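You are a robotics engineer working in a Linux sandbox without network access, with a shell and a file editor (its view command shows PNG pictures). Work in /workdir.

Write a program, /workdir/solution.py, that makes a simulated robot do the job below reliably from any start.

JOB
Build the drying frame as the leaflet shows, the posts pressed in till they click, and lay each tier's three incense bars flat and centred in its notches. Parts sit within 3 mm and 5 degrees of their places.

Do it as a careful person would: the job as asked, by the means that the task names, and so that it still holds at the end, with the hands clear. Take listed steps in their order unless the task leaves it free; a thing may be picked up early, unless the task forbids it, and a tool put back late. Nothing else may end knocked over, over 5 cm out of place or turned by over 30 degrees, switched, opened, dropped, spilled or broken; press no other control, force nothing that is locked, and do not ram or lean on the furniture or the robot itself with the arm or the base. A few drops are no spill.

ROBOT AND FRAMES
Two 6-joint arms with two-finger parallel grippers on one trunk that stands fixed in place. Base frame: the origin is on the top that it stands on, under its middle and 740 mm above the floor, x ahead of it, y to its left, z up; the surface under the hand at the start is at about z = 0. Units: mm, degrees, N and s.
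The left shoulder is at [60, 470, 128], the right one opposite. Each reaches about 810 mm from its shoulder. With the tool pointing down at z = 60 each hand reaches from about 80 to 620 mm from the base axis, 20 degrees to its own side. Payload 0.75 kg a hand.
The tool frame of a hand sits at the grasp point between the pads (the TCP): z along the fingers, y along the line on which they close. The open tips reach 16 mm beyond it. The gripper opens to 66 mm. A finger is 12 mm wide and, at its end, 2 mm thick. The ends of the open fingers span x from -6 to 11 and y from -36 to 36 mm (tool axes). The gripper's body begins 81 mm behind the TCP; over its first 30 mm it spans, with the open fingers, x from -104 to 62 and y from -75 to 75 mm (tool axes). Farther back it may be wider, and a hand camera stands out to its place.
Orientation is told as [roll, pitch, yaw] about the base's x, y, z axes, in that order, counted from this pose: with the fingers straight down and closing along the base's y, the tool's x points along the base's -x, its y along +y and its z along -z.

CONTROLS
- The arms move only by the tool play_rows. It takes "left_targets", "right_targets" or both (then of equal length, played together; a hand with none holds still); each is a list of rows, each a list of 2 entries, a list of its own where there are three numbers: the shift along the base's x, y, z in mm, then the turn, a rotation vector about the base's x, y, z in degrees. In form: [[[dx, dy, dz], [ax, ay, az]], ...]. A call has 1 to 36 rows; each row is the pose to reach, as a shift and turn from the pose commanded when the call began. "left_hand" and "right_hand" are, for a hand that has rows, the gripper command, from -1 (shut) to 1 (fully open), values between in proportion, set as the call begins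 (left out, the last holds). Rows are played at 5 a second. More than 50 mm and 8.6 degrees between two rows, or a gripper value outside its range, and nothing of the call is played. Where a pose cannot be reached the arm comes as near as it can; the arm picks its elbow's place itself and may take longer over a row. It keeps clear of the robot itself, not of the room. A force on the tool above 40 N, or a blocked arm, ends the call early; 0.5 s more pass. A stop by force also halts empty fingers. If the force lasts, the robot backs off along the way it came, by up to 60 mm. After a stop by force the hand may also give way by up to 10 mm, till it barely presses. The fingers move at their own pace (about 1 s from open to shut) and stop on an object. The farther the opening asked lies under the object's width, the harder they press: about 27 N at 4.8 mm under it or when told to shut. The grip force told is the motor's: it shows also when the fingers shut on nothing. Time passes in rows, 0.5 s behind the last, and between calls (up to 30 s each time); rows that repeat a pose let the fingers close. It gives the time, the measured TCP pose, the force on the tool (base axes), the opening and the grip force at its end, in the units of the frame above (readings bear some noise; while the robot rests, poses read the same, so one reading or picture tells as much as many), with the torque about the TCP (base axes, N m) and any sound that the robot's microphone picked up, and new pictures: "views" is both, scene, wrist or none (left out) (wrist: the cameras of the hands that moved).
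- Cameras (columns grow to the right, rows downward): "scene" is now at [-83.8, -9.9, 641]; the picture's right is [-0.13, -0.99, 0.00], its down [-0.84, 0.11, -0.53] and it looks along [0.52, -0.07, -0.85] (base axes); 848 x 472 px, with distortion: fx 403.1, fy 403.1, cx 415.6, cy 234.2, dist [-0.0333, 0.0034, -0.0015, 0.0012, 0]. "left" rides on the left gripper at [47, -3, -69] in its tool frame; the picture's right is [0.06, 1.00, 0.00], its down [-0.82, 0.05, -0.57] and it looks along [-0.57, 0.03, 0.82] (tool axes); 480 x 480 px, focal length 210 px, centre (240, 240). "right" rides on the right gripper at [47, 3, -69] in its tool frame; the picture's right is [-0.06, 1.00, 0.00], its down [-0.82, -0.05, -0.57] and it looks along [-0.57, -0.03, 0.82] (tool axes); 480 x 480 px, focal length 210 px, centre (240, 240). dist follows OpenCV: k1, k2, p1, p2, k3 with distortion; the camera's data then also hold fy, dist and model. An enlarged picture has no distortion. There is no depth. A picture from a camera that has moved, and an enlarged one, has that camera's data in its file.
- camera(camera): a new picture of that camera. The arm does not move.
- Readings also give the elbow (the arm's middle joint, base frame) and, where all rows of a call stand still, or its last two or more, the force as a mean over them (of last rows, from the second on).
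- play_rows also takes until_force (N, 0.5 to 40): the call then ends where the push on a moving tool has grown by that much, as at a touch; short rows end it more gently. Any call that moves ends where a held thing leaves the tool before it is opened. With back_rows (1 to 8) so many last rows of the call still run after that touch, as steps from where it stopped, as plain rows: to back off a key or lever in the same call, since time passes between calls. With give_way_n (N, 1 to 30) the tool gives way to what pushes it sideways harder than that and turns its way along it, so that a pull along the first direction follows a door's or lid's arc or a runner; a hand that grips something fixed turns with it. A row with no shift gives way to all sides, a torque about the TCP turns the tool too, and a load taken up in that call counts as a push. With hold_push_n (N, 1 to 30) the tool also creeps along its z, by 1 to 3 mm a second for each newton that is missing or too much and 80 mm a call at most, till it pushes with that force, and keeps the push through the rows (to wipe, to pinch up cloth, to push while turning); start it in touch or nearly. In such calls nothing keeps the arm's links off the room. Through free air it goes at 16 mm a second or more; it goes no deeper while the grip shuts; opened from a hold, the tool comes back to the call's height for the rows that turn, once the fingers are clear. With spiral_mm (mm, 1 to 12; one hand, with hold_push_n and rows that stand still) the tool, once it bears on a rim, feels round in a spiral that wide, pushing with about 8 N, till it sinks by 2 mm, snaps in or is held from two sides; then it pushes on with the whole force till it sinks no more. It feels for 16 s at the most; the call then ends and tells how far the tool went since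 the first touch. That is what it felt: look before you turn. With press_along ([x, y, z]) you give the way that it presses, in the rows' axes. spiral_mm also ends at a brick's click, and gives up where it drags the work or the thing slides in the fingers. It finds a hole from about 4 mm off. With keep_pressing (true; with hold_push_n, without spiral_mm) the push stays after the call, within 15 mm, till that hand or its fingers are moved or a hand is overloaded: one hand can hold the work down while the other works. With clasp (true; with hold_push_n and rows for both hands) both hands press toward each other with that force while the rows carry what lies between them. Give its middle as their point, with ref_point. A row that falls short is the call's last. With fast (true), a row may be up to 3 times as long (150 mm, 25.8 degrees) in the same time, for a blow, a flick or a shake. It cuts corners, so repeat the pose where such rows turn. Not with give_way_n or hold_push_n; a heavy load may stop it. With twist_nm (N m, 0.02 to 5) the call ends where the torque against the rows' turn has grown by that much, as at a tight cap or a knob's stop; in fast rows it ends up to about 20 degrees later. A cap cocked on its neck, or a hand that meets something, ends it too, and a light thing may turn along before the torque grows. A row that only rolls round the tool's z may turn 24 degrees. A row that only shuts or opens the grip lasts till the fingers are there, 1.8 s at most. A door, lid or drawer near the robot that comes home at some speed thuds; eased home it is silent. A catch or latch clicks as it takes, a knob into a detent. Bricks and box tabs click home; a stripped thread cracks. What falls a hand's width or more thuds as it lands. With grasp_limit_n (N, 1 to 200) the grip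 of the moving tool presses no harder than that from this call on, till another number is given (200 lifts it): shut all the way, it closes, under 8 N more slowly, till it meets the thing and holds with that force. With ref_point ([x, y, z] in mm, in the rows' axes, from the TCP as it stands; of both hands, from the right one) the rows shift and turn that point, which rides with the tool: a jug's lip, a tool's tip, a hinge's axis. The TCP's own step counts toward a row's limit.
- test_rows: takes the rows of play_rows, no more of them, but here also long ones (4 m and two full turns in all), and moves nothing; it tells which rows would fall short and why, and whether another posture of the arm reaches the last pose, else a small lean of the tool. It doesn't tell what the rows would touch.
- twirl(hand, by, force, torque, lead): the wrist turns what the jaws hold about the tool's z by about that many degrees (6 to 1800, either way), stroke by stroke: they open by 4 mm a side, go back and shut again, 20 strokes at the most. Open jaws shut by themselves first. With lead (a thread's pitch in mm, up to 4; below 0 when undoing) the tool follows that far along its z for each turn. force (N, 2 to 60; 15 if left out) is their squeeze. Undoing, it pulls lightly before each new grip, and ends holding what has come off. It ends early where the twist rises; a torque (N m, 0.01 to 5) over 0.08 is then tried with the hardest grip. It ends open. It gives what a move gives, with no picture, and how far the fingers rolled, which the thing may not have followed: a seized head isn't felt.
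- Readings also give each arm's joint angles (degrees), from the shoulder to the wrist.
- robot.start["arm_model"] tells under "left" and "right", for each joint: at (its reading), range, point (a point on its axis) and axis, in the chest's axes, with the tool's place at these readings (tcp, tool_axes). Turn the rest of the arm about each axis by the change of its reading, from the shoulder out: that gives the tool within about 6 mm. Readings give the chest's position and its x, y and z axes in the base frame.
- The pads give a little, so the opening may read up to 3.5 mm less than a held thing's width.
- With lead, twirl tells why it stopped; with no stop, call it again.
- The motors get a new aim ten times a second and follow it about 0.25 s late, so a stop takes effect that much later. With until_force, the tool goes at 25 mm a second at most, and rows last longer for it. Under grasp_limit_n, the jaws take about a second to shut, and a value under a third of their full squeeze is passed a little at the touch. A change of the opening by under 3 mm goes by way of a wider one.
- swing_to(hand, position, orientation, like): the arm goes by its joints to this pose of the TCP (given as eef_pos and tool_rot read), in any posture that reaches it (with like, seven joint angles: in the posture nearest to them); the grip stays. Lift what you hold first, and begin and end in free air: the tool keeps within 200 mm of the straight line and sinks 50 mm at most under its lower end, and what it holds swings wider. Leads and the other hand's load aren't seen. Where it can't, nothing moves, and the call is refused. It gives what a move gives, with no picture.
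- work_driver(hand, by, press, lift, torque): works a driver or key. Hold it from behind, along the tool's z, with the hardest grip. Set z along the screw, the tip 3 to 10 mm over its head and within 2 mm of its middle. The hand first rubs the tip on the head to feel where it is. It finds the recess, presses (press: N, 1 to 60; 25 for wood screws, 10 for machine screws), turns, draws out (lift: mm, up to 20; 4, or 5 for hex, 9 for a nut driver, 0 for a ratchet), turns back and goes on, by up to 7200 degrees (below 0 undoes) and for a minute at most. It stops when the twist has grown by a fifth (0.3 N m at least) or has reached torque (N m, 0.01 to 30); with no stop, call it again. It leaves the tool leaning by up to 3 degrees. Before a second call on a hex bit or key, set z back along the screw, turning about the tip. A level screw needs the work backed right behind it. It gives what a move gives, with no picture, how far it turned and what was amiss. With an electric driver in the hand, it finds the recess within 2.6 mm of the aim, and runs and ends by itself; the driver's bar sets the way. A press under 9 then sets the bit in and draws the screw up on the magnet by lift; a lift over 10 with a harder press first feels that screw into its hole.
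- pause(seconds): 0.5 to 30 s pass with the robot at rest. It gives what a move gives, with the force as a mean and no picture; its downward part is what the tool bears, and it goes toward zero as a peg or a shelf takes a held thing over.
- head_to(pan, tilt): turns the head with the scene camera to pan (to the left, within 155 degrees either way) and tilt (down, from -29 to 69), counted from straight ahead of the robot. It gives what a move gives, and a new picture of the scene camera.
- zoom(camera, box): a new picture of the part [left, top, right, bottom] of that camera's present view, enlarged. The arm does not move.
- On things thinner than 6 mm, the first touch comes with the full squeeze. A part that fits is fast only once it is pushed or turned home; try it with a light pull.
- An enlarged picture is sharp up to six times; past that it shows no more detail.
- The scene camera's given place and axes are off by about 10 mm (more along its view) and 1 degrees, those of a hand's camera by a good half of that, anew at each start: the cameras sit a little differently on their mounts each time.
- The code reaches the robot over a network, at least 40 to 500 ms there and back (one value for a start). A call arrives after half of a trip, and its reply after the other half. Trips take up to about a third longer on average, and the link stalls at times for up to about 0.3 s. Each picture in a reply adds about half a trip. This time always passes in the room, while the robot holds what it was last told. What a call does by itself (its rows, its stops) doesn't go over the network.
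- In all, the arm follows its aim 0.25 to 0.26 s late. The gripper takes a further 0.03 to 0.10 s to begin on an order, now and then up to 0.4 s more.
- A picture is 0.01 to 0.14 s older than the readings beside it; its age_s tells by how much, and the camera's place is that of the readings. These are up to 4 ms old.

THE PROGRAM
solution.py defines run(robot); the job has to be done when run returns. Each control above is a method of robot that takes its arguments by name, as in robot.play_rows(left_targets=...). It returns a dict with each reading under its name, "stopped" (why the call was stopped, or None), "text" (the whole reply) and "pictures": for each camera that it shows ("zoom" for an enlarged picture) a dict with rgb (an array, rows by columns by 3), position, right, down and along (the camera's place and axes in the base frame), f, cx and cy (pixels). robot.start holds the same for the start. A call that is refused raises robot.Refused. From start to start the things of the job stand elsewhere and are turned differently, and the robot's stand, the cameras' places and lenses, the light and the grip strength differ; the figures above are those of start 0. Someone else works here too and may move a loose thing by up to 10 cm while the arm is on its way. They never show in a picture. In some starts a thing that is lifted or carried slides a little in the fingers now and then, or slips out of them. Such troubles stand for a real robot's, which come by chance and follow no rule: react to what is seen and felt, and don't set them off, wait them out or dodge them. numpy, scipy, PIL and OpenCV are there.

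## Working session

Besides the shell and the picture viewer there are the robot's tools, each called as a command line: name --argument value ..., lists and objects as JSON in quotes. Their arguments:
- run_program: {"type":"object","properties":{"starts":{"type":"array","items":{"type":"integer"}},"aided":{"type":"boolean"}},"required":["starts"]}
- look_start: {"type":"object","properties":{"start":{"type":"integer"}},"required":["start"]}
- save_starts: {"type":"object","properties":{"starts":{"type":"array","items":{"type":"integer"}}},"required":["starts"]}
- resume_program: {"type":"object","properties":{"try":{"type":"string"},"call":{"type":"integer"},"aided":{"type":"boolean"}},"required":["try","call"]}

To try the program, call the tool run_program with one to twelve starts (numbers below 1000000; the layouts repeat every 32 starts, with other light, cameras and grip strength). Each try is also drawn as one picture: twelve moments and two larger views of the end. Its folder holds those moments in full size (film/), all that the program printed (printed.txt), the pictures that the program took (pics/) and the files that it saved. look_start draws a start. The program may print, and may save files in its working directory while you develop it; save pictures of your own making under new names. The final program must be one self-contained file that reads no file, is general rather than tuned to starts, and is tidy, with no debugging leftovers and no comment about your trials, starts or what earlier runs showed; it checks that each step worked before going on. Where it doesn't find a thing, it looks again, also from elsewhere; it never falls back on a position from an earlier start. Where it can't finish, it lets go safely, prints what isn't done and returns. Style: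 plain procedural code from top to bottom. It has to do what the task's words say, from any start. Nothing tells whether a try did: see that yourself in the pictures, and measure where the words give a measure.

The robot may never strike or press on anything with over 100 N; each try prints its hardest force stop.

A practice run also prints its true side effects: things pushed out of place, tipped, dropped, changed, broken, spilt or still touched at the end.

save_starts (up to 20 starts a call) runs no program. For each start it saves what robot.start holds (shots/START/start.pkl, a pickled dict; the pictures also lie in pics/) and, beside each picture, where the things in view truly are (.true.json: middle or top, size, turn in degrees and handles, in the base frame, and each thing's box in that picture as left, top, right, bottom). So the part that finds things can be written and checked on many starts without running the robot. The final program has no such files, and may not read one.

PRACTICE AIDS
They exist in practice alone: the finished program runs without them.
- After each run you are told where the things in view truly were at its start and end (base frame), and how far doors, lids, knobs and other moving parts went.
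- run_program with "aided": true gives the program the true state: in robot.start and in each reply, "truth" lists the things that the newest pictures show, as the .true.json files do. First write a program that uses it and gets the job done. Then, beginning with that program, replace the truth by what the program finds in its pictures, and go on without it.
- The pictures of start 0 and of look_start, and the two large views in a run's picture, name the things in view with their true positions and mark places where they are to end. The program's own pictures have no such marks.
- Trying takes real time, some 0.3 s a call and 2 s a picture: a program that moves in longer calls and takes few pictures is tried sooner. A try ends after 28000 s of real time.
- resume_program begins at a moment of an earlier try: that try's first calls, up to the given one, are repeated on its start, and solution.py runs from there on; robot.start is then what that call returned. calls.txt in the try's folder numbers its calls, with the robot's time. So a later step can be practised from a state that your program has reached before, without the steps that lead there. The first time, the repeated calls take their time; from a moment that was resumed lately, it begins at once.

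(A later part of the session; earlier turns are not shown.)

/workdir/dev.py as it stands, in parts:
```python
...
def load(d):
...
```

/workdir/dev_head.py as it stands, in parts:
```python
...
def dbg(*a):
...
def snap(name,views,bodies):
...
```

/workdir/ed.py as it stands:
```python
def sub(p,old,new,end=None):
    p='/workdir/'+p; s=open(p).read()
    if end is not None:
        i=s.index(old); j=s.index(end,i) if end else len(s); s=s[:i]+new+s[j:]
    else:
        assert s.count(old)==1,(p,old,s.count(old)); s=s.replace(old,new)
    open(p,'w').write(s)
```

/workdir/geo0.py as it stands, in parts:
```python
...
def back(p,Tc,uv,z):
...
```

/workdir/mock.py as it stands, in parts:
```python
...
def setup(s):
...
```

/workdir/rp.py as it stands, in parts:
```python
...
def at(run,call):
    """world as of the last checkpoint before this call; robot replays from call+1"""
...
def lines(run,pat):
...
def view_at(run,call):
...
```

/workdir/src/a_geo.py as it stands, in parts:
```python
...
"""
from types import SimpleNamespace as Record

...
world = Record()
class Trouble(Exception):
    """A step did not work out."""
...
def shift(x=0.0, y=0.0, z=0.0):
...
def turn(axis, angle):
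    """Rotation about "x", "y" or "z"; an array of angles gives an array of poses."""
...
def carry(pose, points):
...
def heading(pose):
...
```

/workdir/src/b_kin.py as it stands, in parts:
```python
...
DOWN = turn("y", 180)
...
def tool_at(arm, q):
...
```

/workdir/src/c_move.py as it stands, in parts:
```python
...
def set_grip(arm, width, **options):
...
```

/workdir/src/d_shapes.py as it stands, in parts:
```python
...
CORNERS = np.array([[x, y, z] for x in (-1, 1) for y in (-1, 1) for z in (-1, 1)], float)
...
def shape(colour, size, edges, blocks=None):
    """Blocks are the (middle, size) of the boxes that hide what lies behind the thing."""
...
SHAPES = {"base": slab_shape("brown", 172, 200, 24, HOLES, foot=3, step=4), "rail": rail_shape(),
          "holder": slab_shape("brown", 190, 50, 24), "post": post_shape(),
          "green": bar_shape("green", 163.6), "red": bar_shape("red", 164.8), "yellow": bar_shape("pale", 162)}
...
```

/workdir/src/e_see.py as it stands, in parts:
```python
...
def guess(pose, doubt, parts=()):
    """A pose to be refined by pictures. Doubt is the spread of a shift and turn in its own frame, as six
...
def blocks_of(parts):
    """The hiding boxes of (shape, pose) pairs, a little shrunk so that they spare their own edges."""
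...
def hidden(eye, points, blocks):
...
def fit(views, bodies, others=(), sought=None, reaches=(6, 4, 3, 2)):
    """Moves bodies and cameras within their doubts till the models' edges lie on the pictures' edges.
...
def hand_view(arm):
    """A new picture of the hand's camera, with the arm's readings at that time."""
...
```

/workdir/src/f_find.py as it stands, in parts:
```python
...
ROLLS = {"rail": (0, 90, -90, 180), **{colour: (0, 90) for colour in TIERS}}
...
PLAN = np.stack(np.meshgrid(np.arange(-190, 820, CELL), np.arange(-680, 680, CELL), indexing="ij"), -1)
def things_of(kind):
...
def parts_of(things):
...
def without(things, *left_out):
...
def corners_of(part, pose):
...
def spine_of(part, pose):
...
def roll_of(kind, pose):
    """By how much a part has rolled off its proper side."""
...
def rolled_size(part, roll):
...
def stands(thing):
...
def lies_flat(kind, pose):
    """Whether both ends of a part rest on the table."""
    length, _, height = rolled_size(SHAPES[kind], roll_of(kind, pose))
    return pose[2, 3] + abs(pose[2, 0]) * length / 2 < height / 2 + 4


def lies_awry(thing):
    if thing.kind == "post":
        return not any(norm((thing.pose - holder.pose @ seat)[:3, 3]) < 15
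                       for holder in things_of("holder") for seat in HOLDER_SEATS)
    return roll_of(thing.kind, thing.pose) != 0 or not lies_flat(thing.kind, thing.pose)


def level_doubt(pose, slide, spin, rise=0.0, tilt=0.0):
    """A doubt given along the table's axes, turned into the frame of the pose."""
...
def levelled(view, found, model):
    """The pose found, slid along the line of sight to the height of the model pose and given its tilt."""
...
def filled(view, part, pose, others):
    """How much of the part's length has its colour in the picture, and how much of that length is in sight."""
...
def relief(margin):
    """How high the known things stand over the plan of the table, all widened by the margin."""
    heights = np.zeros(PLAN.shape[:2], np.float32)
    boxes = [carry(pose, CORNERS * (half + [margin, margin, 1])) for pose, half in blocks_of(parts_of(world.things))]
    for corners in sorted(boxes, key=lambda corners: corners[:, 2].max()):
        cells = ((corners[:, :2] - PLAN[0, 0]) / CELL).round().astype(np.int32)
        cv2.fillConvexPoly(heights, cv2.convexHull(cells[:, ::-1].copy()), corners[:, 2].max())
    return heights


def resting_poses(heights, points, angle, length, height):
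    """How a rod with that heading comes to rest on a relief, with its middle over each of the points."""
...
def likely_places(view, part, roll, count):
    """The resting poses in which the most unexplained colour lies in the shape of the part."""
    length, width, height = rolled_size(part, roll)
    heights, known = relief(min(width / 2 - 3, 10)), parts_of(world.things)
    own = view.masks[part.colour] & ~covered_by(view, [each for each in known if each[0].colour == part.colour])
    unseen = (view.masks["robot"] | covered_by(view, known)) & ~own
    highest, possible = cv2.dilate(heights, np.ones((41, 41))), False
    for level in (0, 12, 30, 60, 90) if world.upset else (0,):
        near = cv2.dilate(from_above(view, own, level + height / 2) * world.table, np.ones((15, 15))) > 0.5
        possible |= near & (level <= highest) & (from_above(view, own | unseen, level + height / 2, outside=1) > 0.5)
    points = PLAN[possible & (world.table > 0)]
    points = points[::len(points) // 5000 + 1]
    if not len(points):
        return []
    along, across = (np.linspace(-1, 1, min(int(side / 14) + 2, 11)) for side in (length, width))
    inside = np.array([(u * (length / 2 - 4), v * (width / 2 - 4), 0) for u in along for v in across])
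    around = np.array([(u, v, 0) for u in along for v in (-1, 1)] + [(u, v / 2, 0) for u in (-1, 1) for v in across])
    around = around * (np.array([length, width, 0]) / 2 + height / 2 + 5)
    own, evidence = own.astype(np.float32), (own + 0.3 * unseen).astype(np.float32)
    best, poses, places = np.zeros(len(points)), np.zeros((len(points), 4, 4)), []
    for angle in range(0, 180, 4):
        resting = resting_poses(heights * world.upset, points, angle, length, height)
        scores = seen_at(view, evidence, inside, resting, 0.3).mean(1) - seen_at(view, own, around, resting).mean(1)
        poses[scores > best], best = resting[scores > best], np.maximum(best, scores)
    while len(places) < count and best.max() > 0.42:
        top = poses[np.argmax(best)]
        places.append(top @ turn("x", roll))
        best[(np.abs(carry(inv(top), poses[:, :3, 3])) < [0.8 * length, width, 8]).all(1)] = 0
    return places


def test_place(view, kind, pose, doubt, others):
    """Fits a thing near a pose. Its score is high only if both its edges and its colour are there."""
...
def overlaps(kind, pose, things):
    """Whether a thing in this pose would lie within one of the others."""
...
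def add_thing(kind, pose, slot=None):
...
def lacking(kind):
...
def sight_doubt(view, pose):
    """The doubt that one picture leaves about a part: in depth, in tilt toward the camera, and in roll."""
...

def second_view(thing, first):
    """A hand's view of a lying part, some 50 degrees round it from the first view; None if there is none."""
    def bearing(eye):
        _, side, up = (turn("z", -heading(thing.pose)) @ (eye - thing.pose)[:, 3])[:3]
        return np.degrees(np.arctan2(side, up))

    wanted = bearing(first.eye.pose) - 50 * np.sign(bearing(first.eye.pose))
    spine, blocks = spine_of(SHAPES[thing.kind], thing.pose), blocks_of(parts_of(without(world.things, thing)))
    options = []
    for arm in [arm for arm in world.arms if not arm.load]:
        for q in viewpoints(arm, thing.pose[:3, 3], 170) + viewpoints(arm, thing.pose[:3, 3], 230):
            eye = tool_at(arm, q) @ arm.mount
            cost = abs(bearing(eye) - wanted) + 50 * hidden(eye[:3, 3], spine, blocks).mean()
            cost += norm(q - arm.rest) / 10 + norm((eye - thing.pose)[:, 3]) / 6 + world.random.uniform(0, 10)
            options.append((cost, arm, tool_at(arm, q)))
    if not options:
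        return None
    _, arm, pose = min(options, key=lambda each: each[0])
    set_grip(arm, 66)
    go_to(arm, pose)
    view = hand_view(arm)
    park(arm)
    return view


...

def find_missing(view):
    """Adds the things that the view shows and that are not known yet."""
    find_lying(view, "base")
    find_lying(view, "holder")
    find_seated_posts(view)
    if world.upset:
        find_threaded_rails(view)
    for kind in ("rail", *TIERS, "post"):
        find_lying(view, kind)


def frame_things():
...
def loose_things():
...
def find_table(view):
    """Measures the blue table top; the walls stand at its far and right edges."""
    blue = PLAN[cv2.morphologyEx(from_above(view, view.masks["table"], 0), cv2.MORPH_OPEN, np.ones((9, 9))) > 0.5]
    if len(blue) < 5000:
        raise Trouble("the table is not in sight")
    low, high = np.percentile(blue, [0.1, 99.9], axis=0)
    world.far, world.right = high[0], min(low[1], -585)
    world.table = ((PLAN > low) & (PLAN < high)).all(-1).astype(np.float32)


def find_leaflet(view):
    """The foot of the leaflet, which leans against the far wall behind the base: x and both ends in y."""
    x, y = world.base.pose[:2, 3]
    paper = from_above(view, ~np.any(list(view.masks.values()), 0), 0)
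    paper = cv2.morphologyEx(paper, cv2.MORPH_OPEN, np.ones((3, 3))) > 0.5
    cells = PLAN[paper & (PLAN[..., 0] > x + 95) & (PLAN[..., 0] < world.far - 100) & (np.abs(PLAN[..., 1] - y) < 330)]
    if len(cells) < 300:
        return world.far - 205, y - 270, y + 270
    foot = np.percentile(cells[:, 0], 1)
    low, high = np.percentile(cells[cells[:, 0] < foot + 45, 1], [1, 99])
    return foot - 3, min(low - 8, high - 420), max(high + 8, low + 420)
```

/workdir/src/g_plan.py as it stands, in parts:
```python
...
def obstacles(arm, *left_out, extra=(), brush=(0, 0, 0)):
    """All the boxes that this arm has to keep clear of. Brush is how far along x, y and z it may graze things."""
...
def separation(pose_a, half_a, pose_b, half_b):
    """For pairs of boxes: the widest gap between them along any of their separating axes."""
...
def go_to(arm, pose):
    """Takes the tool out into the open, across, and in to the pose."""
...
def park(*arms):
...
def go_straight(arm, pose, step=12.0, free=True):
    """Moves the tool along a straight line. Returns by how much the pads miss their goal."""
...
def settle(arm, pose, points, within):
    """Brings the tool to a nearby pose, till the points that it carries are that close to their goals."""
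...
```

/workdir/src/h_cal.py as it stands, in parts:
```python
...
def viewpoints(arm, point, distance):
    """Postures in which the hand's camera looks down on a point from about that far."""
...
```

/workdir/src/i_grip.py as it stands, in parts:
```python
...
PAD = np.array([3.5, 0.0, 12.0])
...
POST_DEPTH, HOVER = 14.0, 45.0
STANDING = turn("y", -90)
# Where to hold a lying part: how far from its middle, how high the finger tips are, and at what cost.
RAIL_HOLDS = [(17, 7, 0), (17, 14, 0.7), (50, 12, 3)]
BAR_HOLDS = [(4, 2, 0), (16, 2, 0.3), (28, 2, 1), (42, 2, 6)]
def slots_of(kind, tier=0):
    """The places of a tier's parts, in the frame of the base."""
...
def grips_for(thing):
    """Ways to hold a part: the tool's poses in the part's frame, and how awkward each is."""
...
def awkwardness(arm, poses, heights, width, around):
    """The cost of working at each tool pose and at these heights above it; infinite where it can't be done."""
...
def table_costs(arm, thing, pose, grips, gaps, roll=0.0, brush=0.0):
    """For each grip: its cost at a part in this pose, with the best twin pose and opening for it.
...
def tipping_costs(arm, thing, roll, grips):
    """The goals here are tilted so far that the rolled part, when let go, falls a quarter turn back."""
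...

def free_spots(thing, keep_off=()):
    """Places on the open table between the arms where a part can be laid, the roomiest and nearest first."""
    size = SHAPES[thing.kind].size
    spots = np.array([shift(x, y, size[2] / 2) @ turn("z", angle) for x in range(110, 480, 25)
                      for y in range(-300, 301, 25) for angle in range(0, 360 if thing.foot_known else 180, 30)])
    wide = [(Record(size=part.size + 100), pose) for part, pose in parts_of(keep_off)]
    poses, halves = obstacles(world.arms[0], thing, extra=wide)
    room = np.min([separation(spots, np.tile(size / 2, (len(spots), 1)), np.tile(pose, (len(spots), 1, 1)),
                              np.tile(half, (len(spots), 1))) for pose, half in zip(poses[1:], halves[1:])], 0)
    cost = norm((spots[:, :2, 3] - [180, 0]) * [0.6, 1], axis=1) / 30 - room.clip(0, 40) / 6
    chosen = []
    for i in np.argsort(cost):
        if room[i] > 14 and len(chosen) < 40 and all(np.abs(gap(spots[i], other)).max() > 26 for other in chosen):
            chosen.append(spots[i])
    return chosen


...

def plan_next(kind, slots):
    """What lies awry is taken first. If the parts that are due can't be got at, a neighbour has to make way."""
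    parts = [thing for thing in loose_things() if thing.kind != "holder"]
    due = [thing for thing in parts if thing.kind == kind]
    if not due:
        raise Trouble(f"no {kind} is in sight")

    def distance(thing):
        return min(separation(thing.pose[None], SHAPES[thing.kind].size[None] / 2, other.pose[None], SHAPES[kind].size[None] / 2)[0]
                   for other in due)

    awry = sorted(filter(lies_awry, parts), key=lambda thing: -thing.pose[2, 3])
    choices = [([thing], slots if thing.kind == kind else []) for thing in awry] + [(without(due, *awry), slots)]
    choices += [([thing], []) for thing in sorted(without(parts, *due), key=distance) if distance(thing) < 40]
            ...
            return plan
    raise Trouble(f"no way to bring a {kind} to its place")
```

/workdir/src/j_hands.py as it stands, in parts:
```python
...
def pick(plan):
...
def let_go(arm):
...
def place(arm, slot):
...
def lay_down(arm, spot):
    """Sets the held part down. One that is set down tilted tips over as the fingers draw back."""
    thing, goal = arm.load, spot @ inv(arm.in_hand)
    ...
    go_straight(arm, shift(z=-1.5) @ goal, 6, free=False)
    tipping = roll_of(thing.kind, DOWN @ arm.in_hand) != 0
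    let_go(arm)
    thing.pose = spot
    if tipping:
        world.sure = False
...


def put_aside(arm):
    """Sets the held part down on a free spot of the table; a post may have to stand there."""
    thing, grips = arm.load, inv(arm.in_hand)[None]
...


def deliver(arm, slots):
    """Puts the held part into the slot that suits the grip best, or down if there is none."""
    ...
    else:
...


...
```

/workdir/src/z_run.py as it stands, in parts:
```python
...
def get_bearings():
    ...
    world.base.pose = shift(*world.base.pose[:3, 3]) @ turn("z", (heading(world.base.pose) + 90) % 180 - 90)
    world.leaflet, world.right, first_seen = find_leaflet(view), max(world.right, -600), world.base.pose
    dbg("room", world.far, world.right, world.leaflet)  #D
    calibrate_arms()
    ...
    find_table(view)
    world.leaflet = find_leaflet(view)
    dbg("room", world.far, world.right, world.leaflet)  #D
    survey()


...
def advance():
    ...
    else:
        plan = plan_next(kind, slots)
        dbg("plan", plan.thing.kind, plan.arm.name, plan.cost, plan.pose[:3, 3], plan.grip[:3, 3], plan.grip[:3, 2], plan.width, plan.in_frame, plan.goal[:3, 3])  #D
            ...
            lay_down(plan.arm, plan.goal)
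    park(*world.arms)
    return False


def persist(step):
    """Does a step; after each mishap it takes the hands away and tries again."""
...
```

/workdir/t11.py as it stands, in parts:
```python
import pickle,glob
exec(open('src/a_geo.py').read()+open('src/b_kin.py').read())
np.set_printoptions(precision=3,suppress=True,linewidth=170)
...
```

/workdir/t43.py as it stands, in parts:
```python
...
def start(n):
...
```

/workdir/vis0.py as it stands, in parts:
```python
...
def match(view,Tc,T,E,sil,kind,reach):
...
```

```bash
cd /workdir && cat > e3.py <<'EOF'
from ed import sub
F='src/f_find.py'
sub(F,'< height / 2 + 4','< height / 2 + 6')
sub(F,'''    """How high the known things stand over the plan of the table, all widened by the margin."""
    heights = np.zeros(PLAN.shape[:2], np.float32)
    boxes = [carry(pose, CORNERS * (half + [margin, margin, 1])) for pose, half in blocks_of(parts_of(world.things))]
''','''    """How high the things that can bear a part stand over the plan of the table, all widened by the margin."""
    heights = np.zeros(PLAN.shape[:2], np.float32)
    bearers = blocks_of(parts_of([thing for thing in world.things if not stands(thing)]))
    boxes = [carry(pose, CORNERS * (half + [margin, margin, 1])) for pose, half in bearers]
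''')
sub(F,'''    for angle in range(0, 180, 4):
        resting = resting_poses(heights * world.upset, points, angle, length, height)
        scores''','''    trials = [resting_poses(heights * world.upset, points, angle, length, height) for angle in range(0, 180, 4)]
    if world.upset and part is SHAPES["post"]:
        trials.append(resting_poses(heights, points, 0, height, length) @ STANDING)
    for resting in trials:
        scores''')
sub(F,'def second_view(thing, first):','''def second_view(kind, pose, first):
    """A hand's view of a part, some 50 degrees round it from the first view; None if there is none.
    The things around it set the camera's place."""
    def bearing(eye):
        _, side, up = (turn("z", -heading(pose)) @ (eye - pose)[:, 3])[:3]
        return np.degrees(np.arctan2(side, up))

    wanted = bearing(first.eye.pose) - 50 * np.sign(bearing(first.eye.pose))
    spine, blocks, options = spine_of(SHAPES[kind], pose), blocks_of(parts_of(world.things)), []
    for arm in [arm for arm in world.arms if not arm.load]:
        for q in viewpoints(arm, pose[:3, 3], 170) + viewpoints(arm, pose[:3, 3], 230):
            eye = tool_at(arm, q) @ arm.mount
            cost = abs(bearing(eye) - wanted) + 50 * hidden(eye[:3, 3], spine, blocks).mean()
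            cost += norm(q - arm.rest) / 10 + norm((eye - pose)[:, 3]) / 6 + world.random.uniform(0, 10)
            options.append((cost, arm, tool_at(arm, q)))
    if not options:
        return None
    _, arm, viewpoint = min(options, key=lambda each: each[0])
    set_grip(arm, 66)
    go_to(arm, viewpoint)
    view = hand_view(arm)
    park(arm)
    tie_view(view, kind, pose)  #T
    return view


def tie_view(view, kind, pose):
    landmarks = frame_things() + [thing for thing in loose_things() if not lies_awry(thing)]
    view.eye = guess(view.eye.pose, [2, 2, 2, 0.2, 0.2, 0.2])
    fit([view], [guess(np.eye(4), np.zeros(6), parts_of(landmarks))], [(SHAPES[kind], pose)], sought=[])
    dbg("tied", view.eye.doubt @ view.eye.steps)  #D
    view.eye = guess(view.eye.pose, np.zeros(6))


def triangulate(kind, pose, first, second):
    """Fits to both views a part that the first one shows in this pose."""
    others = frame_things() + loose_things()
    body = guess(pose, sight_doubt(first, pose), [(SHAPES[kind], np.eye(4))])
    fit([first], [body], parts_of(others), sought=[], reaches=(8, 4))
    fit([second, first], [body], parts_of(others))
    colour = filled(second, SHAPES[kind], body.pose, others)[0]
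    body.score = body.match.mean() * colour ** 2 + 0.03 * (roll_of(kind, pose) == 0)
    dbg("two views", roll_of(kind, pose), body.pose[:3, 3], heading(body.pose), body.pose[2, :2], body.match, body.shown, body.score)  #D
    snap(f"two{int(100 * body.score)}_", [second, first], [body])  #D
    return body


def sightings(view, kind):
    """The (score, pose) in which one view shows parts of a kind, best first. They lie on the table or,
    after a mishap, any way up and on other things."""
    found = []
    for roll in ROLLS.get(kind, (0,)) if world.upset else (0,):
        for pose in likely_places(view, SHAPES[kind], roll, lacking(kind) + 3):
            flat = lies_flat(kind, pose)
            body = test_place(view, kind, pose, level_doubt(pose, 5, 3, 8, 0.5 if flat else 6), world.things)
            dbg("place", kind, roll, flat, body.pose[:3, 3], heading(body.pose), body.pose[2, 0], body.match, body.score, body.in_sight)  #D
            if body.score > (0.4 if world.upset else 0.5):
                found.append((body.score + 0.03 * flat, levelled(view, body.pose, pose) if flat else body.pose))
    return sorted(found, key=lambda each: -each[0])


def examine(kind, pose, score, first):
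    """One picture tells little about how a fallen part lies, so a second one has to bear it out."""
    second = second_view(kind, pose, first)
    upright = pose @ turn("x", -roll_of(kind, pose))
    bodies = [triangulate(kind, upright @ turn("x", roll), first, second) for roll in ROLLS.get(kind, (0,)) if second]
    if second and max(body.score for body in bodies) < 0.85:
        bodies += [triangulate(kind, other, second, first) for _, other in sightings(second, kind)[:4]]
    body = max(bodies, key=lambda each: each.score, default=Record(pose=pose, score=score - 0.1))
    if body.score < 0.72 - 0.04 * min(world.mishaps, 5):
        world.mirages.append(Record(kind=kind, pose=pose))
    elif lies_flat(kind, body.pose):
        roll = roll_of(kind, body.pose)
        flat = shift(z=rolled_size(SHAPES[kind], roll)[2] / 2) @ turn("z", heading(body.pose)) @ turn("x", roll)
        add_thing(kind, levelled(first, body.pose, flat))
    else:
        add_thing(kind, body.pose)


def find_lying(view, kind):
    for score, pose in sightings(view, kind) if lacking(kind) else []:
        if lacking(kind) and not overlaps(kind, pose, world.things + world.mirages):
            if world.upset and kind != "holder":
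                examine(kind, pose, score, view)
            else:
                add_thing(kind, pose)


''','def find_missing(view)')
sub(F,'((PLAN > low) & (PLAN < high))','((PLAN > low + 15) & (PLAN < high - 15))')
sub(F,'''    if len(cells) < 300:
        return world.far - 205, y - 270, y + 270
    foot = np.percentile(cells[:, 0], 1)
    low, high = np.percentile(cells[cells[:, 0] < foot + 45, 1], [1, 99])
    return foot - 3, min(low - 8, high - 420), max(high + 8, low + 420)
''','''    foot, low, high = world.far - 205, y - 270, y + 270
    if len(cells) > 300:
        foot = np.percentile(cells[:, 0], 1) - 3
        low, high = np.percentile(cells[cells[:, 0] < foot + 48, 1], [1, 99])
        low, high = min(low - 8, high - 420), max(high + 8, low + 420)
    world.leaflet = foot, low, high
    world.table[(PLAN[..., 0] > foot + 10) & (low < PLAN[..., 1]) & (PLAN[..., 1] < high)] = 0
''')
sub(F,'"""The foot of the leaflet, which leans against the far wall behind the base: x and both ends in y."""','"""Measures the foot of the leaflet, which leans against the far wall behind the base: x and both ends in y."""')
Z='src/z_run.py'
sub(Z,'''    world.leaflet, world.right, first_seen = find_leaflet(view), max(world.right, -600), world.base.pose
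''','''    world.right, first_seen = max(world.right, -600), world.base.pose
    find_leaflet(view)
''')
sub(Z,'    world.leaflet = find_leaflet(view)\n','    find_leaflet(view)\n')
EOF
python3 e3.py && grep -n "STANDING =" src/*.py; grep -n "resting_poses" -A13 src/f_find.py | head -30
```

```text
src/i_grip.py:6:STANDING = turn("y", -90)
116:def resting_poses(heights, points, angle, length, height):
117-    """How a rod with that heading comes to rest on a relief, with its middle over each of the points."""
118-    level, along = turn("z", angle), np.linspace(-length / 2, length / 2, 16 if heights.any() else 2)
119-    half = len(along) // 2
120-    cells = (points[:, None] + np.outer(along, level[:2, 0]) - PLAN[0, 0]) / CELL
121-    below = sample(heights, cells[..., ::-1])
122-    slopes = (below[:, None, half:] - below[:, :half, None]) / (along[half:] - along[:half, None])
123-    middles = (below[:, :half, None] - slopes * along[:half, None]).reshape(len(points), -1)
124-    pitch = np.arctan(slopes.reshape(len(points), -1)[np.arange(len(points)), middles.argmax(1)])
125-    poses = level @ turn("y", -np.degrees(pitch))
126-    poses[:, :3, 3] = np.c_[points, middles.max(1) + height / 2 / np.cos(pitch)]
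127-    return poses
128-
129-
--
150:    trials = [resting_poses(heights * world.upset, points, angle, length, height) for angle in range(0, 180, 4)]
151-    if world.upset and part is SHAPES["post"]:
152:        trials.append(resting_poses(heights, points, 0, height, length) @ STANDING)
153-    for resting in trials:
154-        scores = seen_at(view, evidence, inside, resting, 0.3).mean(1) - seen_at(view, own, around, resting).mean(1)
155-        poses[scores > best], best = resting[scores > best], np.maximum(best, scores)
156-    while len(places) < count and best.max() > 0.42:
157-        top = poses[np.argmax(best)]
158-        places.append(top @ turn("x", roll))
159-        best[(np.abs(carry(inv(top), poses[:, :3, 3])) < [0.8 * length, width, 8]).all(1)] = 0
160-    return places
161-
162-
163-def test_place(view, kind, pose, doubt, others):
164-    """Fits a thing near a pose. Its score is high only if both its edges and its colour are there."""
```

```bash
cd /workdir && cat > e3.py <<'EOF'
from ed import sub
F='src/f_find.py'
sub(F,'''    points = PLAN[possible & (world.table > 0)]
''','''    points = np.dstack([PLAN, heights * world.upset])[possible & (world.table > 0)]
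''')
sub(F,'''    trials = [resting_poses(heights * world.upset, points, angle, length, height) for angle in range(0, 180, 4)]
    if world.upset and part is SHAPES["post"]:
        trials.append(resting_poses(heights, points, 0, height, length) @ STANDING)
''','''    trials = [resting_poses(heights * world.upset, points[:, :2], angle, length, height) for angle in range(0, 180, 4)]
    if world.upset and part is SHAPES["post"]:
        trials.append(np.array([shift(x, y, z + length / 2) @ STANDING for x, y, z in points]))
''')
sub(F,'''    """A hand's view of a part, some 50 degrees round it from the first view; None if there is none.
    The things around it set the camera's place."""''','''    """A hand's view of a part, some 50 degrees round it from the first view; None if there is none."""''')
sub(F,'''    tie_view(view, kind, pose)  #T
    return view


def tie_view(view, kind, pose):
''','''    return tied(view, kind, pose)


def tied(view, kind, pose):
    """Sets a camera's place by the things that lie around a part."""
''')
sub(F,'''    view.eye = guess(view.eye.pose, np.zeros(6))


def triangulate''','''    view.eye = guess(view.eye.pose, np.zeros(6))
    return view


def triangulate''')
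EOF
python3 e3.py && cat > t50.py <<'EOF'
exec(open('rp.py').read())
import time
# replays every examined candidate of the given runs with the recorded second view
_dbg=dbg
def dbg(*a):
    if VERB and a[0]!='place': _dbg(*a)
VERB=False
def state(run,call):
    """things as known at that call: the next checkpoint, less the examined kind's awry ones"""
    d=sorted(glob.glob(f'/workdir/runs/{run}*'))[0]
    w=[f for f in sorted(glob.glob(d+'/w*.pkl')) if int(f[-8:-4])>=call]
    return pickle.load(open(w[0],'rb')) if w else None
for run in sys.argv[1:]:
    T=lines(run,r'\] (place|tied|two views)')
    for i,(c,l) in enumerate(T):
        if not l.startswith('tied'): continue
        L=at(run,c); old=[x for cc,x in T[i+1:i+5] if cc==c and x.startswith('two')]
        pc,pl=[(cc,x) for cc,x in T[:i] if x.startswith('place')][-1]; kind=pl.split()[1]
        if kind!='post' and 'ALL' not in os.environ: continue
        hand=max(k for k in range(c+1) if L[k][2].get('pictures')); 
        second,arm=view_at(run,hand); first,_=view_at(run,pc); S=state(run,c)
        if S is None: continue
        world.things=S['things']; world.base=S['base']; world.upset=True; world.mirages=[]; world.mishaps=1
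        for a in world.arms: a.load=None
        world.things=[t for t in world.things if not(t.kind==kind and t.slot is None and lies_awry(t))]
        foot,low,high=world.leaflet; world.table=cv2.erode(world.table,np.ones((9,9))); world.table[(PLAN[...,0]>foot+10)&(low<PLAN[...,1])&(PLAN[...,1]<high)]=0
        p=np.array(old[0].split('[')[1].split(']')[0].split(),float); t0=time.time()
        C=[(s,P) for s,P in sightings(first,kind) if norm(P[:2,3]-p[:2])<70]
        print(run,c,kind,'old',p,max(float(x.split(']')[-2].split()[0]) for x in old),'cands',len(C),end=' ')
        if C:
            second_view=lambda k,P,f: tied(second,k,P); n=len(world.things); B=[]; _t=triangulate
            def triangulate(*a):
                B.append(_t(*a)); return B[-1]
            examine(kind,C[0][1],C[0][0],first); triangulate=_t; b=max(B,key=lambda b:b.score)
            print('new',b.pose[:3,3],round(heading(b.pose)),b.pose[2,0].round(2),b.match,round(b.score,2),len(B),'ADDED' if len(world.things)>n else '',end=' ')
        print(f'{time.time()-t0:.0f}s',flush=True)
EOF
timeout 570 python3 t50.py 021_start6 021_start4 021_start5
```

```text
021_start6 160 post old [631.08  25.89  -3.81] 0.05 cands 0 1s
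021_start6 164 post old [ 599.91 -156.72    2.35] 0.13 cands 0 1s
021_start6 169 post old [471.74 132.73   7.01] 0.39 cands 1 new [450.76 140.1    6.51] 161 0.01 [0.98 0.99] 1.01 4 ADDED 3s
021_start6 175 post old [536.47  22.72  57.72] 0.06 cands 0 0s
021_start6 186 post old [403.13 565.01  -7.55] 0.46 cands 0 1s
021_start6 190 post old [449.64 111.12  35.31] 0.59 cands 3 new [445.44 135.    13.19] 161 0.01 [0.63 0.95] 0.82 2 ADDED 2s
021_start6 206 post old [634.38  25.76  -7.27] 0.06 cands 0 1s
021_start6 211 post old [471.87 132.44   7.52] 0.45 cands 1 new [450.82 140.06   6.63] 161 0.0 [1.   0.92] 0.99 4 ADDED 2s
021_start6 220 post old [ 601.66 -156.67    7.39] 0.39 cands 0 0s
021_start6 228 post old [436.54 564.48  -7.16] 0.32 cands 0 1s
021_start6 232 post old [448.02 111.09  39.4 ] 0.66 cands 3 new [448.73 132.62  17.17] 166 0.16 [0.83 0.64] 0.76 3 ADDED 3s
021_start6 249 post old [472.37 132.58   6.85] 0.43 cands 1 new [450.44 140.2    6.57] 161 0.0 [1.   0.99] 1.02 4 ADDED 3s
021_start6 255 post old [537.31  22.49  58.59] 0.08 cands 0 0s
021_start6 259 post old [633.61  28.7   -2.22] 0.05 cands 0 0s
021_start6 266 post old [ 604.39 -157.2     9.96] 0.18 cands 0 1s
021_start6 274 post old [628.32  19.97   4.23] 0.06 cands 0 1s
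021_start6 278 post old [514.9   15.95  73.35] 0.03 cands 0 1s
021_start6 282 post old [456.45 120.21  29.3 ] 0.07 cands 3 new [450.47 138.29   2.55] 161 -0.0 [0.91 0.75] 0.86 1 ADDED 2s
021_start6 287 post old [640.48  37.42   6.2 ] 0.03 cands 0 2s
021_start6 291 post old [466.79  21.33 133.78] 0.04 cands 0 2s
021_start6 297 post old [392.08 565.05  -7.47] 0.45 cands 0 0s
021_start6 305 post old [683.69  39.68 -11.16] 0.05 cands 0 1s
021_start6 316 post old [450.96 142.61   9.65] 0.94 cands 3 new [451.33 141.94  10.65] 161 0.01 [0.76 0.89] 0.85 1 ADDED 2s
021_start6 337 post old [468.1   19.81 135.09] 0.05 cands 0 1s
021_start6 341 post old [646.03  34.89   2.4 ] 0.05 cands 0 1s
021_start6 348 post old [ 619.4  -160.51   -3.74] 0.13 cands 0 1s
021_start6 353 post old [471.7  133.07   7.24] 0.45 cands 1 new [452.19 139.88   6.74] 162 0.0 [1. 1.] 1.03 4 ADDED 3s
021_start6 359 post old [532.82  22.59  58.83] 0.06 cands 0 1s
021_start6 370 post old [628.05  19.8    4.67] 0.05 cands 0 1s
021_start6 374 post old [399.07 565.11  -7.72] 0.46 cands 0 1s
021_start6 379 post old [640.09  37.43   6.45] 0.03 cands 0 1s
021_start6 389 post old [682.29  38.38  -9.38] 0.05 cands 0 2s
021_start6 396 post old [606.42  32.58  11.87] 0.28 cands 0 1s
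021_start6 411 post old [ 589.15 -164.96   19.76] 0.26 cands 0 0s
021_start6 415 post old [ 591.34 -226.32   15.02] 0.03 cands 0 0s
021_start6 422 post old [ 620.7  -166.64    8.33] 0.12 cands 0 0s
021_start6 427 post old [ 530.56 -137.89   61.48] 0.05 cands 0 0s
021_start6 431 post old [661.04  71.34   6.47] 0.03 cands 0 0s
021_start6 437 post old [ 581.34 -237.61    5.72] 0.03 cands 0 1s
021_start6 446 post old [656.06  -2.64   5.9 ] 0.03 cands 0 0s
021_start6 469 post old [633.36  25.19  -5.58] 0.07 cands 0 1s
021_start6 474 post old [472.56 132.81   7.06] 0.45 cands 1 new [452.67 139.74   6.49] 161 0.0 [1.   0.97] 1.02 4 ADDED 2s
021_start6 480 post old [532.42  22.55  57.58] 0.08 cands 0 0s
021_start6 491 post old [400.28 564.14  -6.52] 0.35 cands 0 1s
021_start6 496 post old [469.88  21.31 132.34] 0.04 cands 0 2s
021_start6 500 post old [640.15  37.43   6.41] 0.03 cands 0 2s
021_start6 509 post old [445.83  17.89 139.55] 0.05 cands 0 2s
021_start6 514 post old [680.82  38.24  -7.81] 0.05 cands 0 1s
021_start6 518 post old [ 586.24 -158.86   17.52] 0.28 cands 0 1s
021_start6 526 post old [594.08  36.46  17.78] 0.23 cands 0 1s
021_start6 532 post old [610.14  31.15  18.1 ] 0.1 cands 0 1s
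021_start6 537 post old [450.56 141.9   11.67] 0.88 cands 3 new [450.8  141.77  11.76] 162 0.01 [0.73 0.98] 0.89 1 ADDED 2s
021_start4 132 post old [346.12 261.52   5.82] 1.02 cands 1 new [346.05 261.43   6.05] 7 0.01 [1.   0.98] 1.02 1 ADDED 1s
021_start5 103 post old [337.31 112.18  21.79] 0.96 cands 3 new [337.47 112.24  21.65] 43 0.3 [0.95 0.89] 0.95 1 ADDED 1s
```

```bash
cd /workdir && cat > e3.py <<'EOF'
from ed import sub
F='src/f_find.py'
sub(F,'''    upright = pose @ turn("x", -roll_of(kind, pose))
    bodies = [triangulate(kind, upright @ turn("x", roll), first, second) for roll in ROLLS.get(kind, (0,)) if second]
    if second and max(body.score for body in bodies) < 0.85:
        bodies += [triangulate(kind, other, second, first) for _, other in sightings(second, kind)[:4]]
    body = max(bodies, key=lambda each: each.score, default=Record(pose=pose, score=score - 0.1))
''','''    body, upright = Record(pose=pose, score=score - 0.1), pose @ turn("x", -roll_of(kind, pose))
    if second:
        bodies = [triangulate(kind, upright @ turn("x", roll), first, second) for roll in ROLLS.get(kind, (0,))]
        bodies += [triangulate(kind, other, second, first) for _, other in sightings(second, kind)[:4]]
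        body = max(bodies, key=lambda each: each.score)
''')
sub(F,'''    body.score = body.match.mean() * colour ** 2 + 0.03 * (roll_of(kind, pose) == 0)
''','''    body.score = body.match.mean() * colour ** 2 + 0.03 * (roll_of(kind, pose) == 0) + 0.03 * lies_flat(kind, body.pose)
''')
sub(F,'0.72 - 0.04 * min(world.mishaps, 5)','0.76 - 0.04 * min(world.mishaps, 5)')
EOF
python3 e3.py; ALL=1 timeout 575 python3 t50.py 021_start6 021_start7 021_start9 | grep -v "cands 0"
```

```text
021_start6 169 post old [471.74 132.73   7.01] 0.39 cands 1 new [450.76 140.1    6.51] 161 0.01 [0.98 0.99] 1.04 4 ADDED 2s
021_start6 190 post old [449.64 111.12  35.31] 0.59 cands 3 new [445.44 135.    13.19] 161 0.01 [0.63 0.95] 0.82 2 ADDED 2s
021_start6 211 post old [471.87 132.44   7.52] 0.45 cands 1 new [450.82 140.06   6.63] 161 0.0 [1.   0.92] 1.02 4 ADDED 2s
021_start6 232 post old [448.02 111.09  39.4 ] 0.66 cands 3 new [448.73 132.62  17.17] 166 0.16 [0.83 0.64] 0.76 3 ADDED 3s
021_start6 249 post old [472.37 132.58   6.85] 0.43 cands 1 new [450.44 140.2    6.57] 161 0.0 [1.   0.99] 1.05 4 ADDED 2s
021_start6 282 post old [456.45 120.21  29.3 ] 0.07 cands 3 new [450.47 138.29   2.55] 161 -0.0 [0.91 0.75] 0.89 5 ADDED 3s
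021_start6 316 post old [450.96 142.61   9.65] 0.94 cands 3 new [451.33 141.94  10.65] 161 0.01 [0.76 0.89] 0.88 5 ADDED 4s
021_start6 353 post old [471.7  133.07   7.24] 0.45 cands 1 new [452.19 139.88   6.74] 162 0.0 [1. 1.] 1.06 4 ADDED 2s
021_start6 474 post old [472.56 132.81   7.06] 0.45 cands 1 new [452.67 139.74   6.49] 161 0.0 [1.   0.97] 1.05 4 ADDED 2s
021_start6 537 post old [450.56 141.9   11.67] 0.88 cands 3 new [450.8  141.77  11.76] 162 0.01 [0.73 0.98] 0.89 3 ADDED 3s
021_start6 766 rail old [ 493.71 -211.74   13.29] 0.96 cands 6 new [ 495.28 -212.16   11.29] 75 -0.0 [0.94 0.94] 0.97 8 ADDED 18s
021_start6 865 red old [273.48 -45.95  22.88] 0.9 cands 7 new [273.35 -45.94  23.08] 19 0.1 [0.92 0.84] 0.91 6 ADDED 7s
021_start6 1060 yellow old [ 248.49 -125.06   16.36] 0.94 cands 2 new [ 246.19 -125.88   16.1 ] 41 -0.1 [0.97 0.91] 0.94 6 ADDED 8s
021_start7 321 rail old [455.08 139.36  10.82] 0.89 cands 9 new [456.01 139.42  11.08] 85 0.0 [0.85 0.84] 0.88 8 ADDED 18s
021_start7 579 yellow old [421.74 -56.68  95.33] 0.43 cands 2 new [426.77 -56.83  89.67] 116 0.39 [0.21 0.84] 0.39 6  9s
021_start7 583 yellow old [ 525.93 -109.58   45.48] 0.07 cands 1 new [ 382.98 -114.86  106.31] 14 -0.25 [0.27 0.63] 0.33 5  8s
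021_start7 587 yellow old [ 458.96 -144.     71.61] 0.16 cands 2 new [ 458.92 -144.04   71.59] 167 0.64 [0.18 0.51] 0.16 4  7s
021_start7 595 yellow old [ 477.43 -150.17   46.08] 0.09 cands 5 new [ 455.6  -139.72   82.25] 168 0.49 [0.27 0.52] 0.14 4  9s
021_start7 599 yellow old [ 485.34 -102.45   61.39] 0.17 cands 7 new [451.63 -64.53  63.77] 93 0.0 [0.62 0.91] 0.77 2 ADDED 7s
021_start7 603 yellow old [ 481.32 -142.46  101.98] 0.04 cands 6 new [414.05 -63.03 103.46] 92 -0.0 [1.   0.74] 0.87 6 ADDED 10s
021_start7 607 yellow old [ 504.98 -150.08   58.26] 0.14 cands 6 new [ 458.28 -139.58   80.7 ] 169 0.33 [0.28 0.48] 0.19 4  8s
021_start7 612 yellow old [520.01 -86.13 -10.15] 0.22 cands 1 new [414.38 -64.52 103.39] 92 0.0 [1.   0.93] 1.0 6 ADDED 8s
021_start7 616 yellow old [416.51 -37.69  98.79] 0.27 cands 4 new [415.14 -92.74 103.48] 92 -0.0 [0.82 0.61] 0.71 6  10s
021_start7 620 yellow old [432.98 -71.29  81.35] 0.27 cands 4 new [409.13 -38.96 106.71] 27 -0.7 [0.2  0.93] 0.34 6  10s
021_start7 626 yellow old [461.43 -12.12  59.35] 0.08 cands 5 new [418.76 -10.5   96.31] 133 0.56 [0.49 0.48] 0.27 4  7s
021_start7 630 yellow old [414.8   -5.63  95.75] 0.55 cands 6 new [445.3  -11.59  75.31] 160 0.69 [0.41 0.58] 0.52 5  8s
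021_start7 634 yellow old [464.43 -34.09  49.77] 0.1 cands 4 new [422.82   4.25 122.38] 73 0.48 [0.49 0.58] 0.33 5  9s
021_start7 642 yellow old [443.26 -96.95  72.68] 0.17 cands 7 new [416.72 -96.68 103.99] 92 -0.0 [0.67 0.76] 0.71 5  10s
021_start7 649 yellow old [499.04 -84.66  11.37] 0.08 cands 7 new [412.93 -62.07 101.67] 92 0.01 [0.97 0.86] 0.94 6 ADDED 10s
021_start7 659 yellow old [ 462.81 -136.74   96.29] 0.03 cands 8 new [413.52 -62.81 100.92] 92 0.0 [1.   0.77] 0.88 6 ADDED 11s
021_start7 663 yellow old [ 533.14 -109.31   18.85] 0.13 cands 4 new [ 469.06 -139.43   89.45] 168 0.4 [0.24 0.48] 0.2 3  9s
021_start7 671 yellow old [ 485.05 -105.71   81.45] 0.43 cands 7 new [410.25 -62.1  109.78] 92 0.0 [0.88 0.47] 0.71 6  11s
021_start7 675 yellow old [528.49 -86.17  -9.33] 0.06 cands 3 new [415.15 -66.75 104.66] 92 0.01 [0.89 0.99] 0.97 6 ADDED 13s
021_start7 680 yellow old [438.14 -37.18  80.53] 0.17 cands 3 new [ 414.03 -107.91  106.64] 88 -0.05 [0.83 0.32] 0.45 4  11s
021_start7 686 yellow old [ 501.69 -104.93   78.56] 0.32 cands 8 new [414.08 -65.57 105.53] 92 0.01 [0.98 0.9 ] 0.94 6 ADDED 11s
021_start7 698 yellow old [412.94 -66.77 104.95] 0.91 cands 6 new [414.22 -75.15 103.11] 92 0.01 [0.75 1.  ] 0.81 5 ADDED 9s
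021_start9 433 rail old [413.28 -13.69  60.27] 0.92 cands 4 new [413.52 -13.55  60.77] 3 -0.0 [0.96 0.95] 0.95 8 ADDED 24s
021_start9 578 red old [435.62 -47.32  85.64] 0.97 cands 5 new [435.46 -47.54  85.79] 81 -0.07 [0.99 0.85] 0.95 3 ADDED 7s
```

```bash
cd /workdir && cat > e3.py <<'EOF'
from ed import sub
F='src/f_find.py'; I='src/i_grip.py'; J='src/j_hands.py'; Z='src/z_run.py'
sub(F,'0.76 - 0.04 * min(world.mishaps, 5)','min(0.8, 0.85 - 0.04 * world.mishaps)')
sub(F,'''        roll = roll_of(kind, body.pose)
        flat = shift(z=rolled_size(SHAPES[kind], roll)[2] / 2) @ turn("z", heading(body.pose)) @ turn("x", roll)
        add_thing(kind, levelled(first, body.pose, flat))
''','''        add_thing(kind, levelled(first, body.pose, laid_flat(kind, body.pose)))
''')
sub(F,'''def lies_awry(thing):''','''def laid_flat(kind, pose):
    roll = roll_of(kind, pose)
    return shift(*pose[:2, 3], rolled_size(SHAPES[kind], roll)[2] / 2) @ turn("z", heading(pose)) @ turn("x", roll)


def lies_awry(thing):''')
sub(I,'[(17, 7, 0), (17, 14, 0.7), (50, 12, 3)]','[(17, 7, 0), (17, 14, 0.7), (17, 17, 4), (50, 12, 3)]')
sub(I,'''    """What lies awry is taken first. If the parts that are due can't be got at, a neighbour has to make way."""
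    parts = [thing for thing in loose_things() if thing.kind != "holder"]
    due = [thing for thing in parts if thing.kind == kind]
    if not due:
        raise Trouble(f"no {kind} is in sight")

    def distance(thing):
        return min(separation(thing.pose[None], SHAPES[thing.kind].size[None] / 2, other.pose[None], SHAPES[kind].size[None] / 2)[0]
                   for other in due)

    awry''','''    """The next part to move and how, or None. What lies awry is taken first. If the parts that are due
    can't be got at, a neighbour has to make way."""
    def distance(thing):
        return separations(thing.kind, thing.pose[None], [(other.pose, SHAPES[other.kind].size / 2) for other in due])[0]

    parts = without(loose_things(), *things_of("holder"))
    awry''')
sub(I,'def plan_next(kind, slots):','def plan_next(due, slots):')
sub(I,'slots if thing.kind == kind else []) for thing in awry','slots if thing.kind == due[0].kind else []) for thing in awry')
sub(I,'''    raise Trouble(f"no way to bring a {kind} to its place")
''','''    return None


def plan_shove(thing):
    """How to push a part along its length, with the shut finger tips, to where the fingers get round it; or None."""
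    half, grips = SHAPES[thing.kind].size[0] / 2, grips_for(thing)[0]
    hands = np.array([shift(-half - 16) @ turn("x", lean) @ turn("z", angle) @ DOWN @ shift(-3, 0, -16)
                      for lean in range(-40, 41, 10) for angle in range(0, 360, 90)])
    for far, end, arm in product((40, 75, 110), (0, 180), world.arms):
        level, around = shift(*thing.pose[:3, 3]) @ turn("z", heading(thing.pose) + end), obstacles(arm, thing)
        goal, stroke = shift(*far * level[:3, 0]) @ thing.pose, shift(*(far + 12) * level[:3, 0])
        costs = awkwardness(arm, level @ hands, (0, 6, 20, HOVER), 0, obstacles(arm))
        for along in np.linspace(0, far + 12, 4)[1:]:
            costs += awkwardness(arm, level @ shift(along) @ hands, (0, HOVER), 0, around)
        blocked = hidden((level @ shift(half + far + 5))[:3, 3], level[None, :3, 3], zip(*around))[0]
        if np.isfinite(costs).any() and not blocked:
            if any(table_costs(each, thing, goal, grips, (14,)).cost.min() < 20 for each in world.arms):
                return Record(arm=arm, thing=thing, goal=goal, start=level @ hands[costs.argmin()], stroke=stroke)
    return None
''')
sub(I,'''    room = np.min([separation(spots, np.tile(size / 2, (len(spots), 1)), np.tile(pose, (len(spots), 1, 1)),
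                              np.tile(half, (len(spots), 1))) for pose, half in zip(poses[1:], halves[1:])], 0)
''','''    room = separations(thing.kind, spots, zip(poses[1:], halves[1:]))
''')
sub(I,'def free_spots(thing, keep_off=()):','''def separations(kind, poses, boxes):
    """For each pose of a part: its gap to the nearest of the boxes."""
    return np.min([separation(poses, SHAPES[kind].size / 2, np.broadcast_to(pose, poses.shape), half)
                   for pose, half in boxes], 0)


def free_spots(thing, keep_off=()):''')
sub('src/a_geo.py','from types import','from itertools import product\nfrom types import')
sub(J,'''    """Sets the held part down. One that is set down tilted tips over as the fingers draw back."""''','''    """Sets the held part down. One that is set down tilted tips over as the fingers draw back, and is sought anew."""''')
sub(J,'''    tipping = roll_of(thing.kind, DOWN @ arm.in_hand) != 0
    let_go(arm)
    thing.pose = spot
''','''    tipping = roll_of(thing.kind, DOWN @ arm.in_hand) != 0 or abs(spot[2, 0]) > 0.2
    let_go(arm)
    thing.pose = laid_flat(thing.kind, spot)
''')
sub(J,'''    """Sets the held part down on a free spot of the table; a post may have to stand there."""''','''    """Sets the held part down on a free spot of the table, as flat as the grip allows."""
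    thing, grips = arm.load, inv(arm.in_hand)[None]
    roll, part = roll_of(thing.kind, DOWN @ arm.in_hand), SHAPES[thing.kind]
    tilts = [turn("y", side * pitch) for pitch in (0, 2, 4, 8, 25, 50, 75) for side in (1, -1)]
    spots = [spot @ shift(z=-corners_of(part, tilt)[:, 2].min() - part.size[2] / 2) @ tilt
             for tilt, spot in product(tilts, free_spots(thing))]
    stops = (table_costs(arm, thing, spot, grips, (10,)) for spot in spots)
    for stop in [tipping_costs(arm, thing, roll, grips)] if roll else stops:
        if np.isfinite(stop.cost[0]):
            return lay_down(arm, stop.pose[0])
    raise Trouble(f"there is no spot to put the {thing.kind} down")


def shove(plan):
    set_grip(plan.arm, 0)
    go_to(plan.arm, shift(z=HOVER) @ plan.start)
    settle(plan.arm, shift(z=28) @ plan.start, [PAD], 1.2)
    go_straight(plan.arm, plan.start, 8, free=False)
    go_straight(plan.arm, plan.stroke @ plan.start, 6, free=False)
    plan.thing.pose, world.sure = plan.goal, False


def fetch(kind, slots):
    """Brings a part of that kind to one of the slots, or takes a step toward that."""
    due = [thing for thing in loose_things() if thing.kind == kind]
    if not due:
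        raise Trouble(f"no {kind} is in sight")
    plan = plan_next(due, slots)
    if plan:
        dbg("plan", plan.thing.kind, plan.arm.name, plan.cost, plan.pose[:3, 3], plan.grip[:3, 3], plan.grip[:3, 2], plan.width, plan.in_frame, plan.goal[:3, 3])  #D
        pick(plan)
        return (place if plan.in_frame else lay_down)(plan.arm, plan.goal)
    for plan in filter(None, map(plan_shove, due)):
        dbg("plan", "shove", plan.arm.name, plan.thing.pose[:3, 3], plan.goal[:3, 3], plan.start[:3, 2])  #D
        return shove(plan)
    raise Trouble(f"there is no way to bring a {kind} to its place")


''','def deliver(')
sub(Z,'''        plan = plan_next(kind, slots)''','''        fetch(kind, slots)
''','    park(*world.arms)')
EOF
python3 e3.py; cat > mock4.py <<'EOF'
exec(open('mock.py').read().split("if __name__=='__main__':\n    for s in map(int,sys.argv[1:]):\n        setup")[0])
# a post that has rolled up against something: can it be brought into the frame?
LOG=[]
def dbg(*a):
    if a[0] in('plan','MISHAP'): LOG.append(a[1] if a[0]=='plan' else 'M:'+str(a[1]))
_print=print
def print(*a,**k):
    if a[0]!='Mishap:': _print(*a,**k)
MOST_MISHAPS=1
n=int(sys.argv[1])
for s in map(int,sys.argv[2:]):
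  rng=np.random.default_rng(s)
  for trial in range(n):
    setup(s); t=time.time(); LOG.clear(); world.mirages=[]
    P=things_of('post'); k=rng.integers(4); slots=slots_of('post')
    order=[0,1,2,3]; rest=[p for p in P[1:]]
    for p,j in zip(rest,[j for j in order if j!=k]):
        if j<k: p.slot=slots[j]; p.pose=world.base.pose@slots[j]
    p=P[0]; p.foot_known=False; H=things_of('holder')[0].pose[:2,3]; B=world.base.pose[:2,3]
    poses,halves=obstacles(world.arms[0],p); boxes=list(zip(poses[1:],halves[1:]))
    while True:
        c=H+(B-H)*rng.uniform(0,1.2)+rng.normal(size=2)*60; T=shift(*c,6)@turn('z',rng.uniform(0,360))
        if separations('post',T[None],boxes)[0]>0.2: break
    way=rng.choice([-1,1])
    for _ in range(200):   # rolls on till it lies against things
        opts=[T@shift(0,way*1.0),T@shift(54)@turn('z',-way*1.0)@shift(-54),T@shift(-54)@turn('z',way*1.0)@shift(54)]
        ok=np.flatnonzero(separations('post',np.array(opts),boxes)>0.1)
        if not len(ok): break
        T=opts[ok[0]]
    p.pose=T; res='ok'
    try:
        for m in range(14):
            if p.slot is not None: break
            persist(advance)
        else: res='LOOP'
    except Trouble as e: res='FAIL'
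    print(s,trial,k,T[:2,3].round(),round(heading(T)),'gap',separations('post',T[None],boxes)[0].round(1),res,' '.join(LOG[:12]),f'{time.time()-t:.0f}s',flush=True)
EOF
(timeout 560 python3 mock4.py 8 0 1 2 > tmp/m0.txt 2>&1 &) ; timeout 560 python3 mock4.py 8 3 4 5 > tmp/m1.txt 2>&1; sleep 5; cat tmp/m0.txt tmp/m1.txt | cut -c1-230
```

```text
0 0 3 [388. 229.] -168 gap 0.1 ok post 3s
0 1 0 [233. 187.] 104 gap 0.5 ok post post post green post 33s
0 2 0 [479.  93.] -172 gap 0.4 ok post post 25s
0 3 1 [375. 179.] -51 gap 0.2 ok post 7s
0 4 0 [384.  72.] 6 gap 0.8 ok post post post rail shove post 31s
0 5 0 [417. 235.] -170 gap 0.2 ok post post 18s
0 6 0 [332. 555.] -10 gap 126.0 ok post 4s
0 7 2 [415. 185.] -25 gap 0.5 ok post 7s
1 0 1 [452. 120.] 176 gap 0.3 ok post post rail rail post 20s
1 1 1 [415.  87.] -5 gap 0.4 ok post post rail post 20s
1 2 3 [225.  98.] -80 gap 0.1 ok post 5s
1 3 1 [601. 183.] 180 gap 0.1 FAIL post post M:there is no way to bring a post to its place M:there is no way to bring a post to its place 12s
1 4 0 [281. 312.] 168 gap 0.3 ok post 2s
3 0 3 [479.  62.] -8 gap 0.8 FAIL rail M:there is no way to bring a post to its place M:there is no way to bring a post to its place 11s
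3 1 1 [529. 154.] 91 gap 0.1 FAIL post post rail green M:there is no way to bring a post to its place M:there is no way to bring a post to its place 25s
3 2 2 [593. 282.] 110 gap 0.5 ok post 11s
3 3 1 [520. 214.] 176 gap 0.2 ok post 7s
3 4 2 [564. 232.] -15 gap 0.1 FAIL post green M:there is no way to bring a post to its place M:there is no way to bring a post to its place 11s
3 5 3 [598. 194.] 171 gap 0.2 FAIL M:there is no way to bring a post to its place M:there is no way to bring a post to its place 3s
3 6 2 [586. 300.] -88 gap 0.7 ok post 3s
3 7 1 [407. 314.] 11 gap 0.3 ok post 2s
4 0 2 [416. 126.] -180 gap 1.0 ok post rail rail post 17s
4 1 1 [369. 170.] 180 gap 1.0 ok post 18s
4 2 3 [525.  66.] 90 gap 0.2 FAIL rail rail M:there is no way to bring a post to its place M:there is no way to bring a post to its place 13s
4 3 2 [470. 231.] -174 gap 0.1 ok post 4s
4 4 0 [671. 424.] 136 gap 21.7 ok post 4s
4 5 3 [417. 284.] -170 gap 0.1 ok shove post 6s
4 6 3 [421. 225.] -2 gap 0.5 ok rail post 6s
4 7 3 [351. 235.] -3 gap 0.1 ok post 3s
5 0 2 [561. 219.] -117 gap 0.2 ok post 2s
5 1 2 [363. 258.] -176 gap 0.7 ok post green shove post 15s
5 2 2 [335.  53.] 179 gap 0.5 ok post 9s
5 3 0 [509.  86.] 93 gap 0.5 ok post 3s
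5 4 0 [466. 177.] 18 gap 0.1 ok post 3s
5 5 2 [355. 160.] 0 gap 0.4 ok post rail post 11s
5 6 1 [479. 263.] 82 gap 0.3 ok post 2s
5 7 0 [319. 207.] -89 gap 0.1 ok post 3s
```

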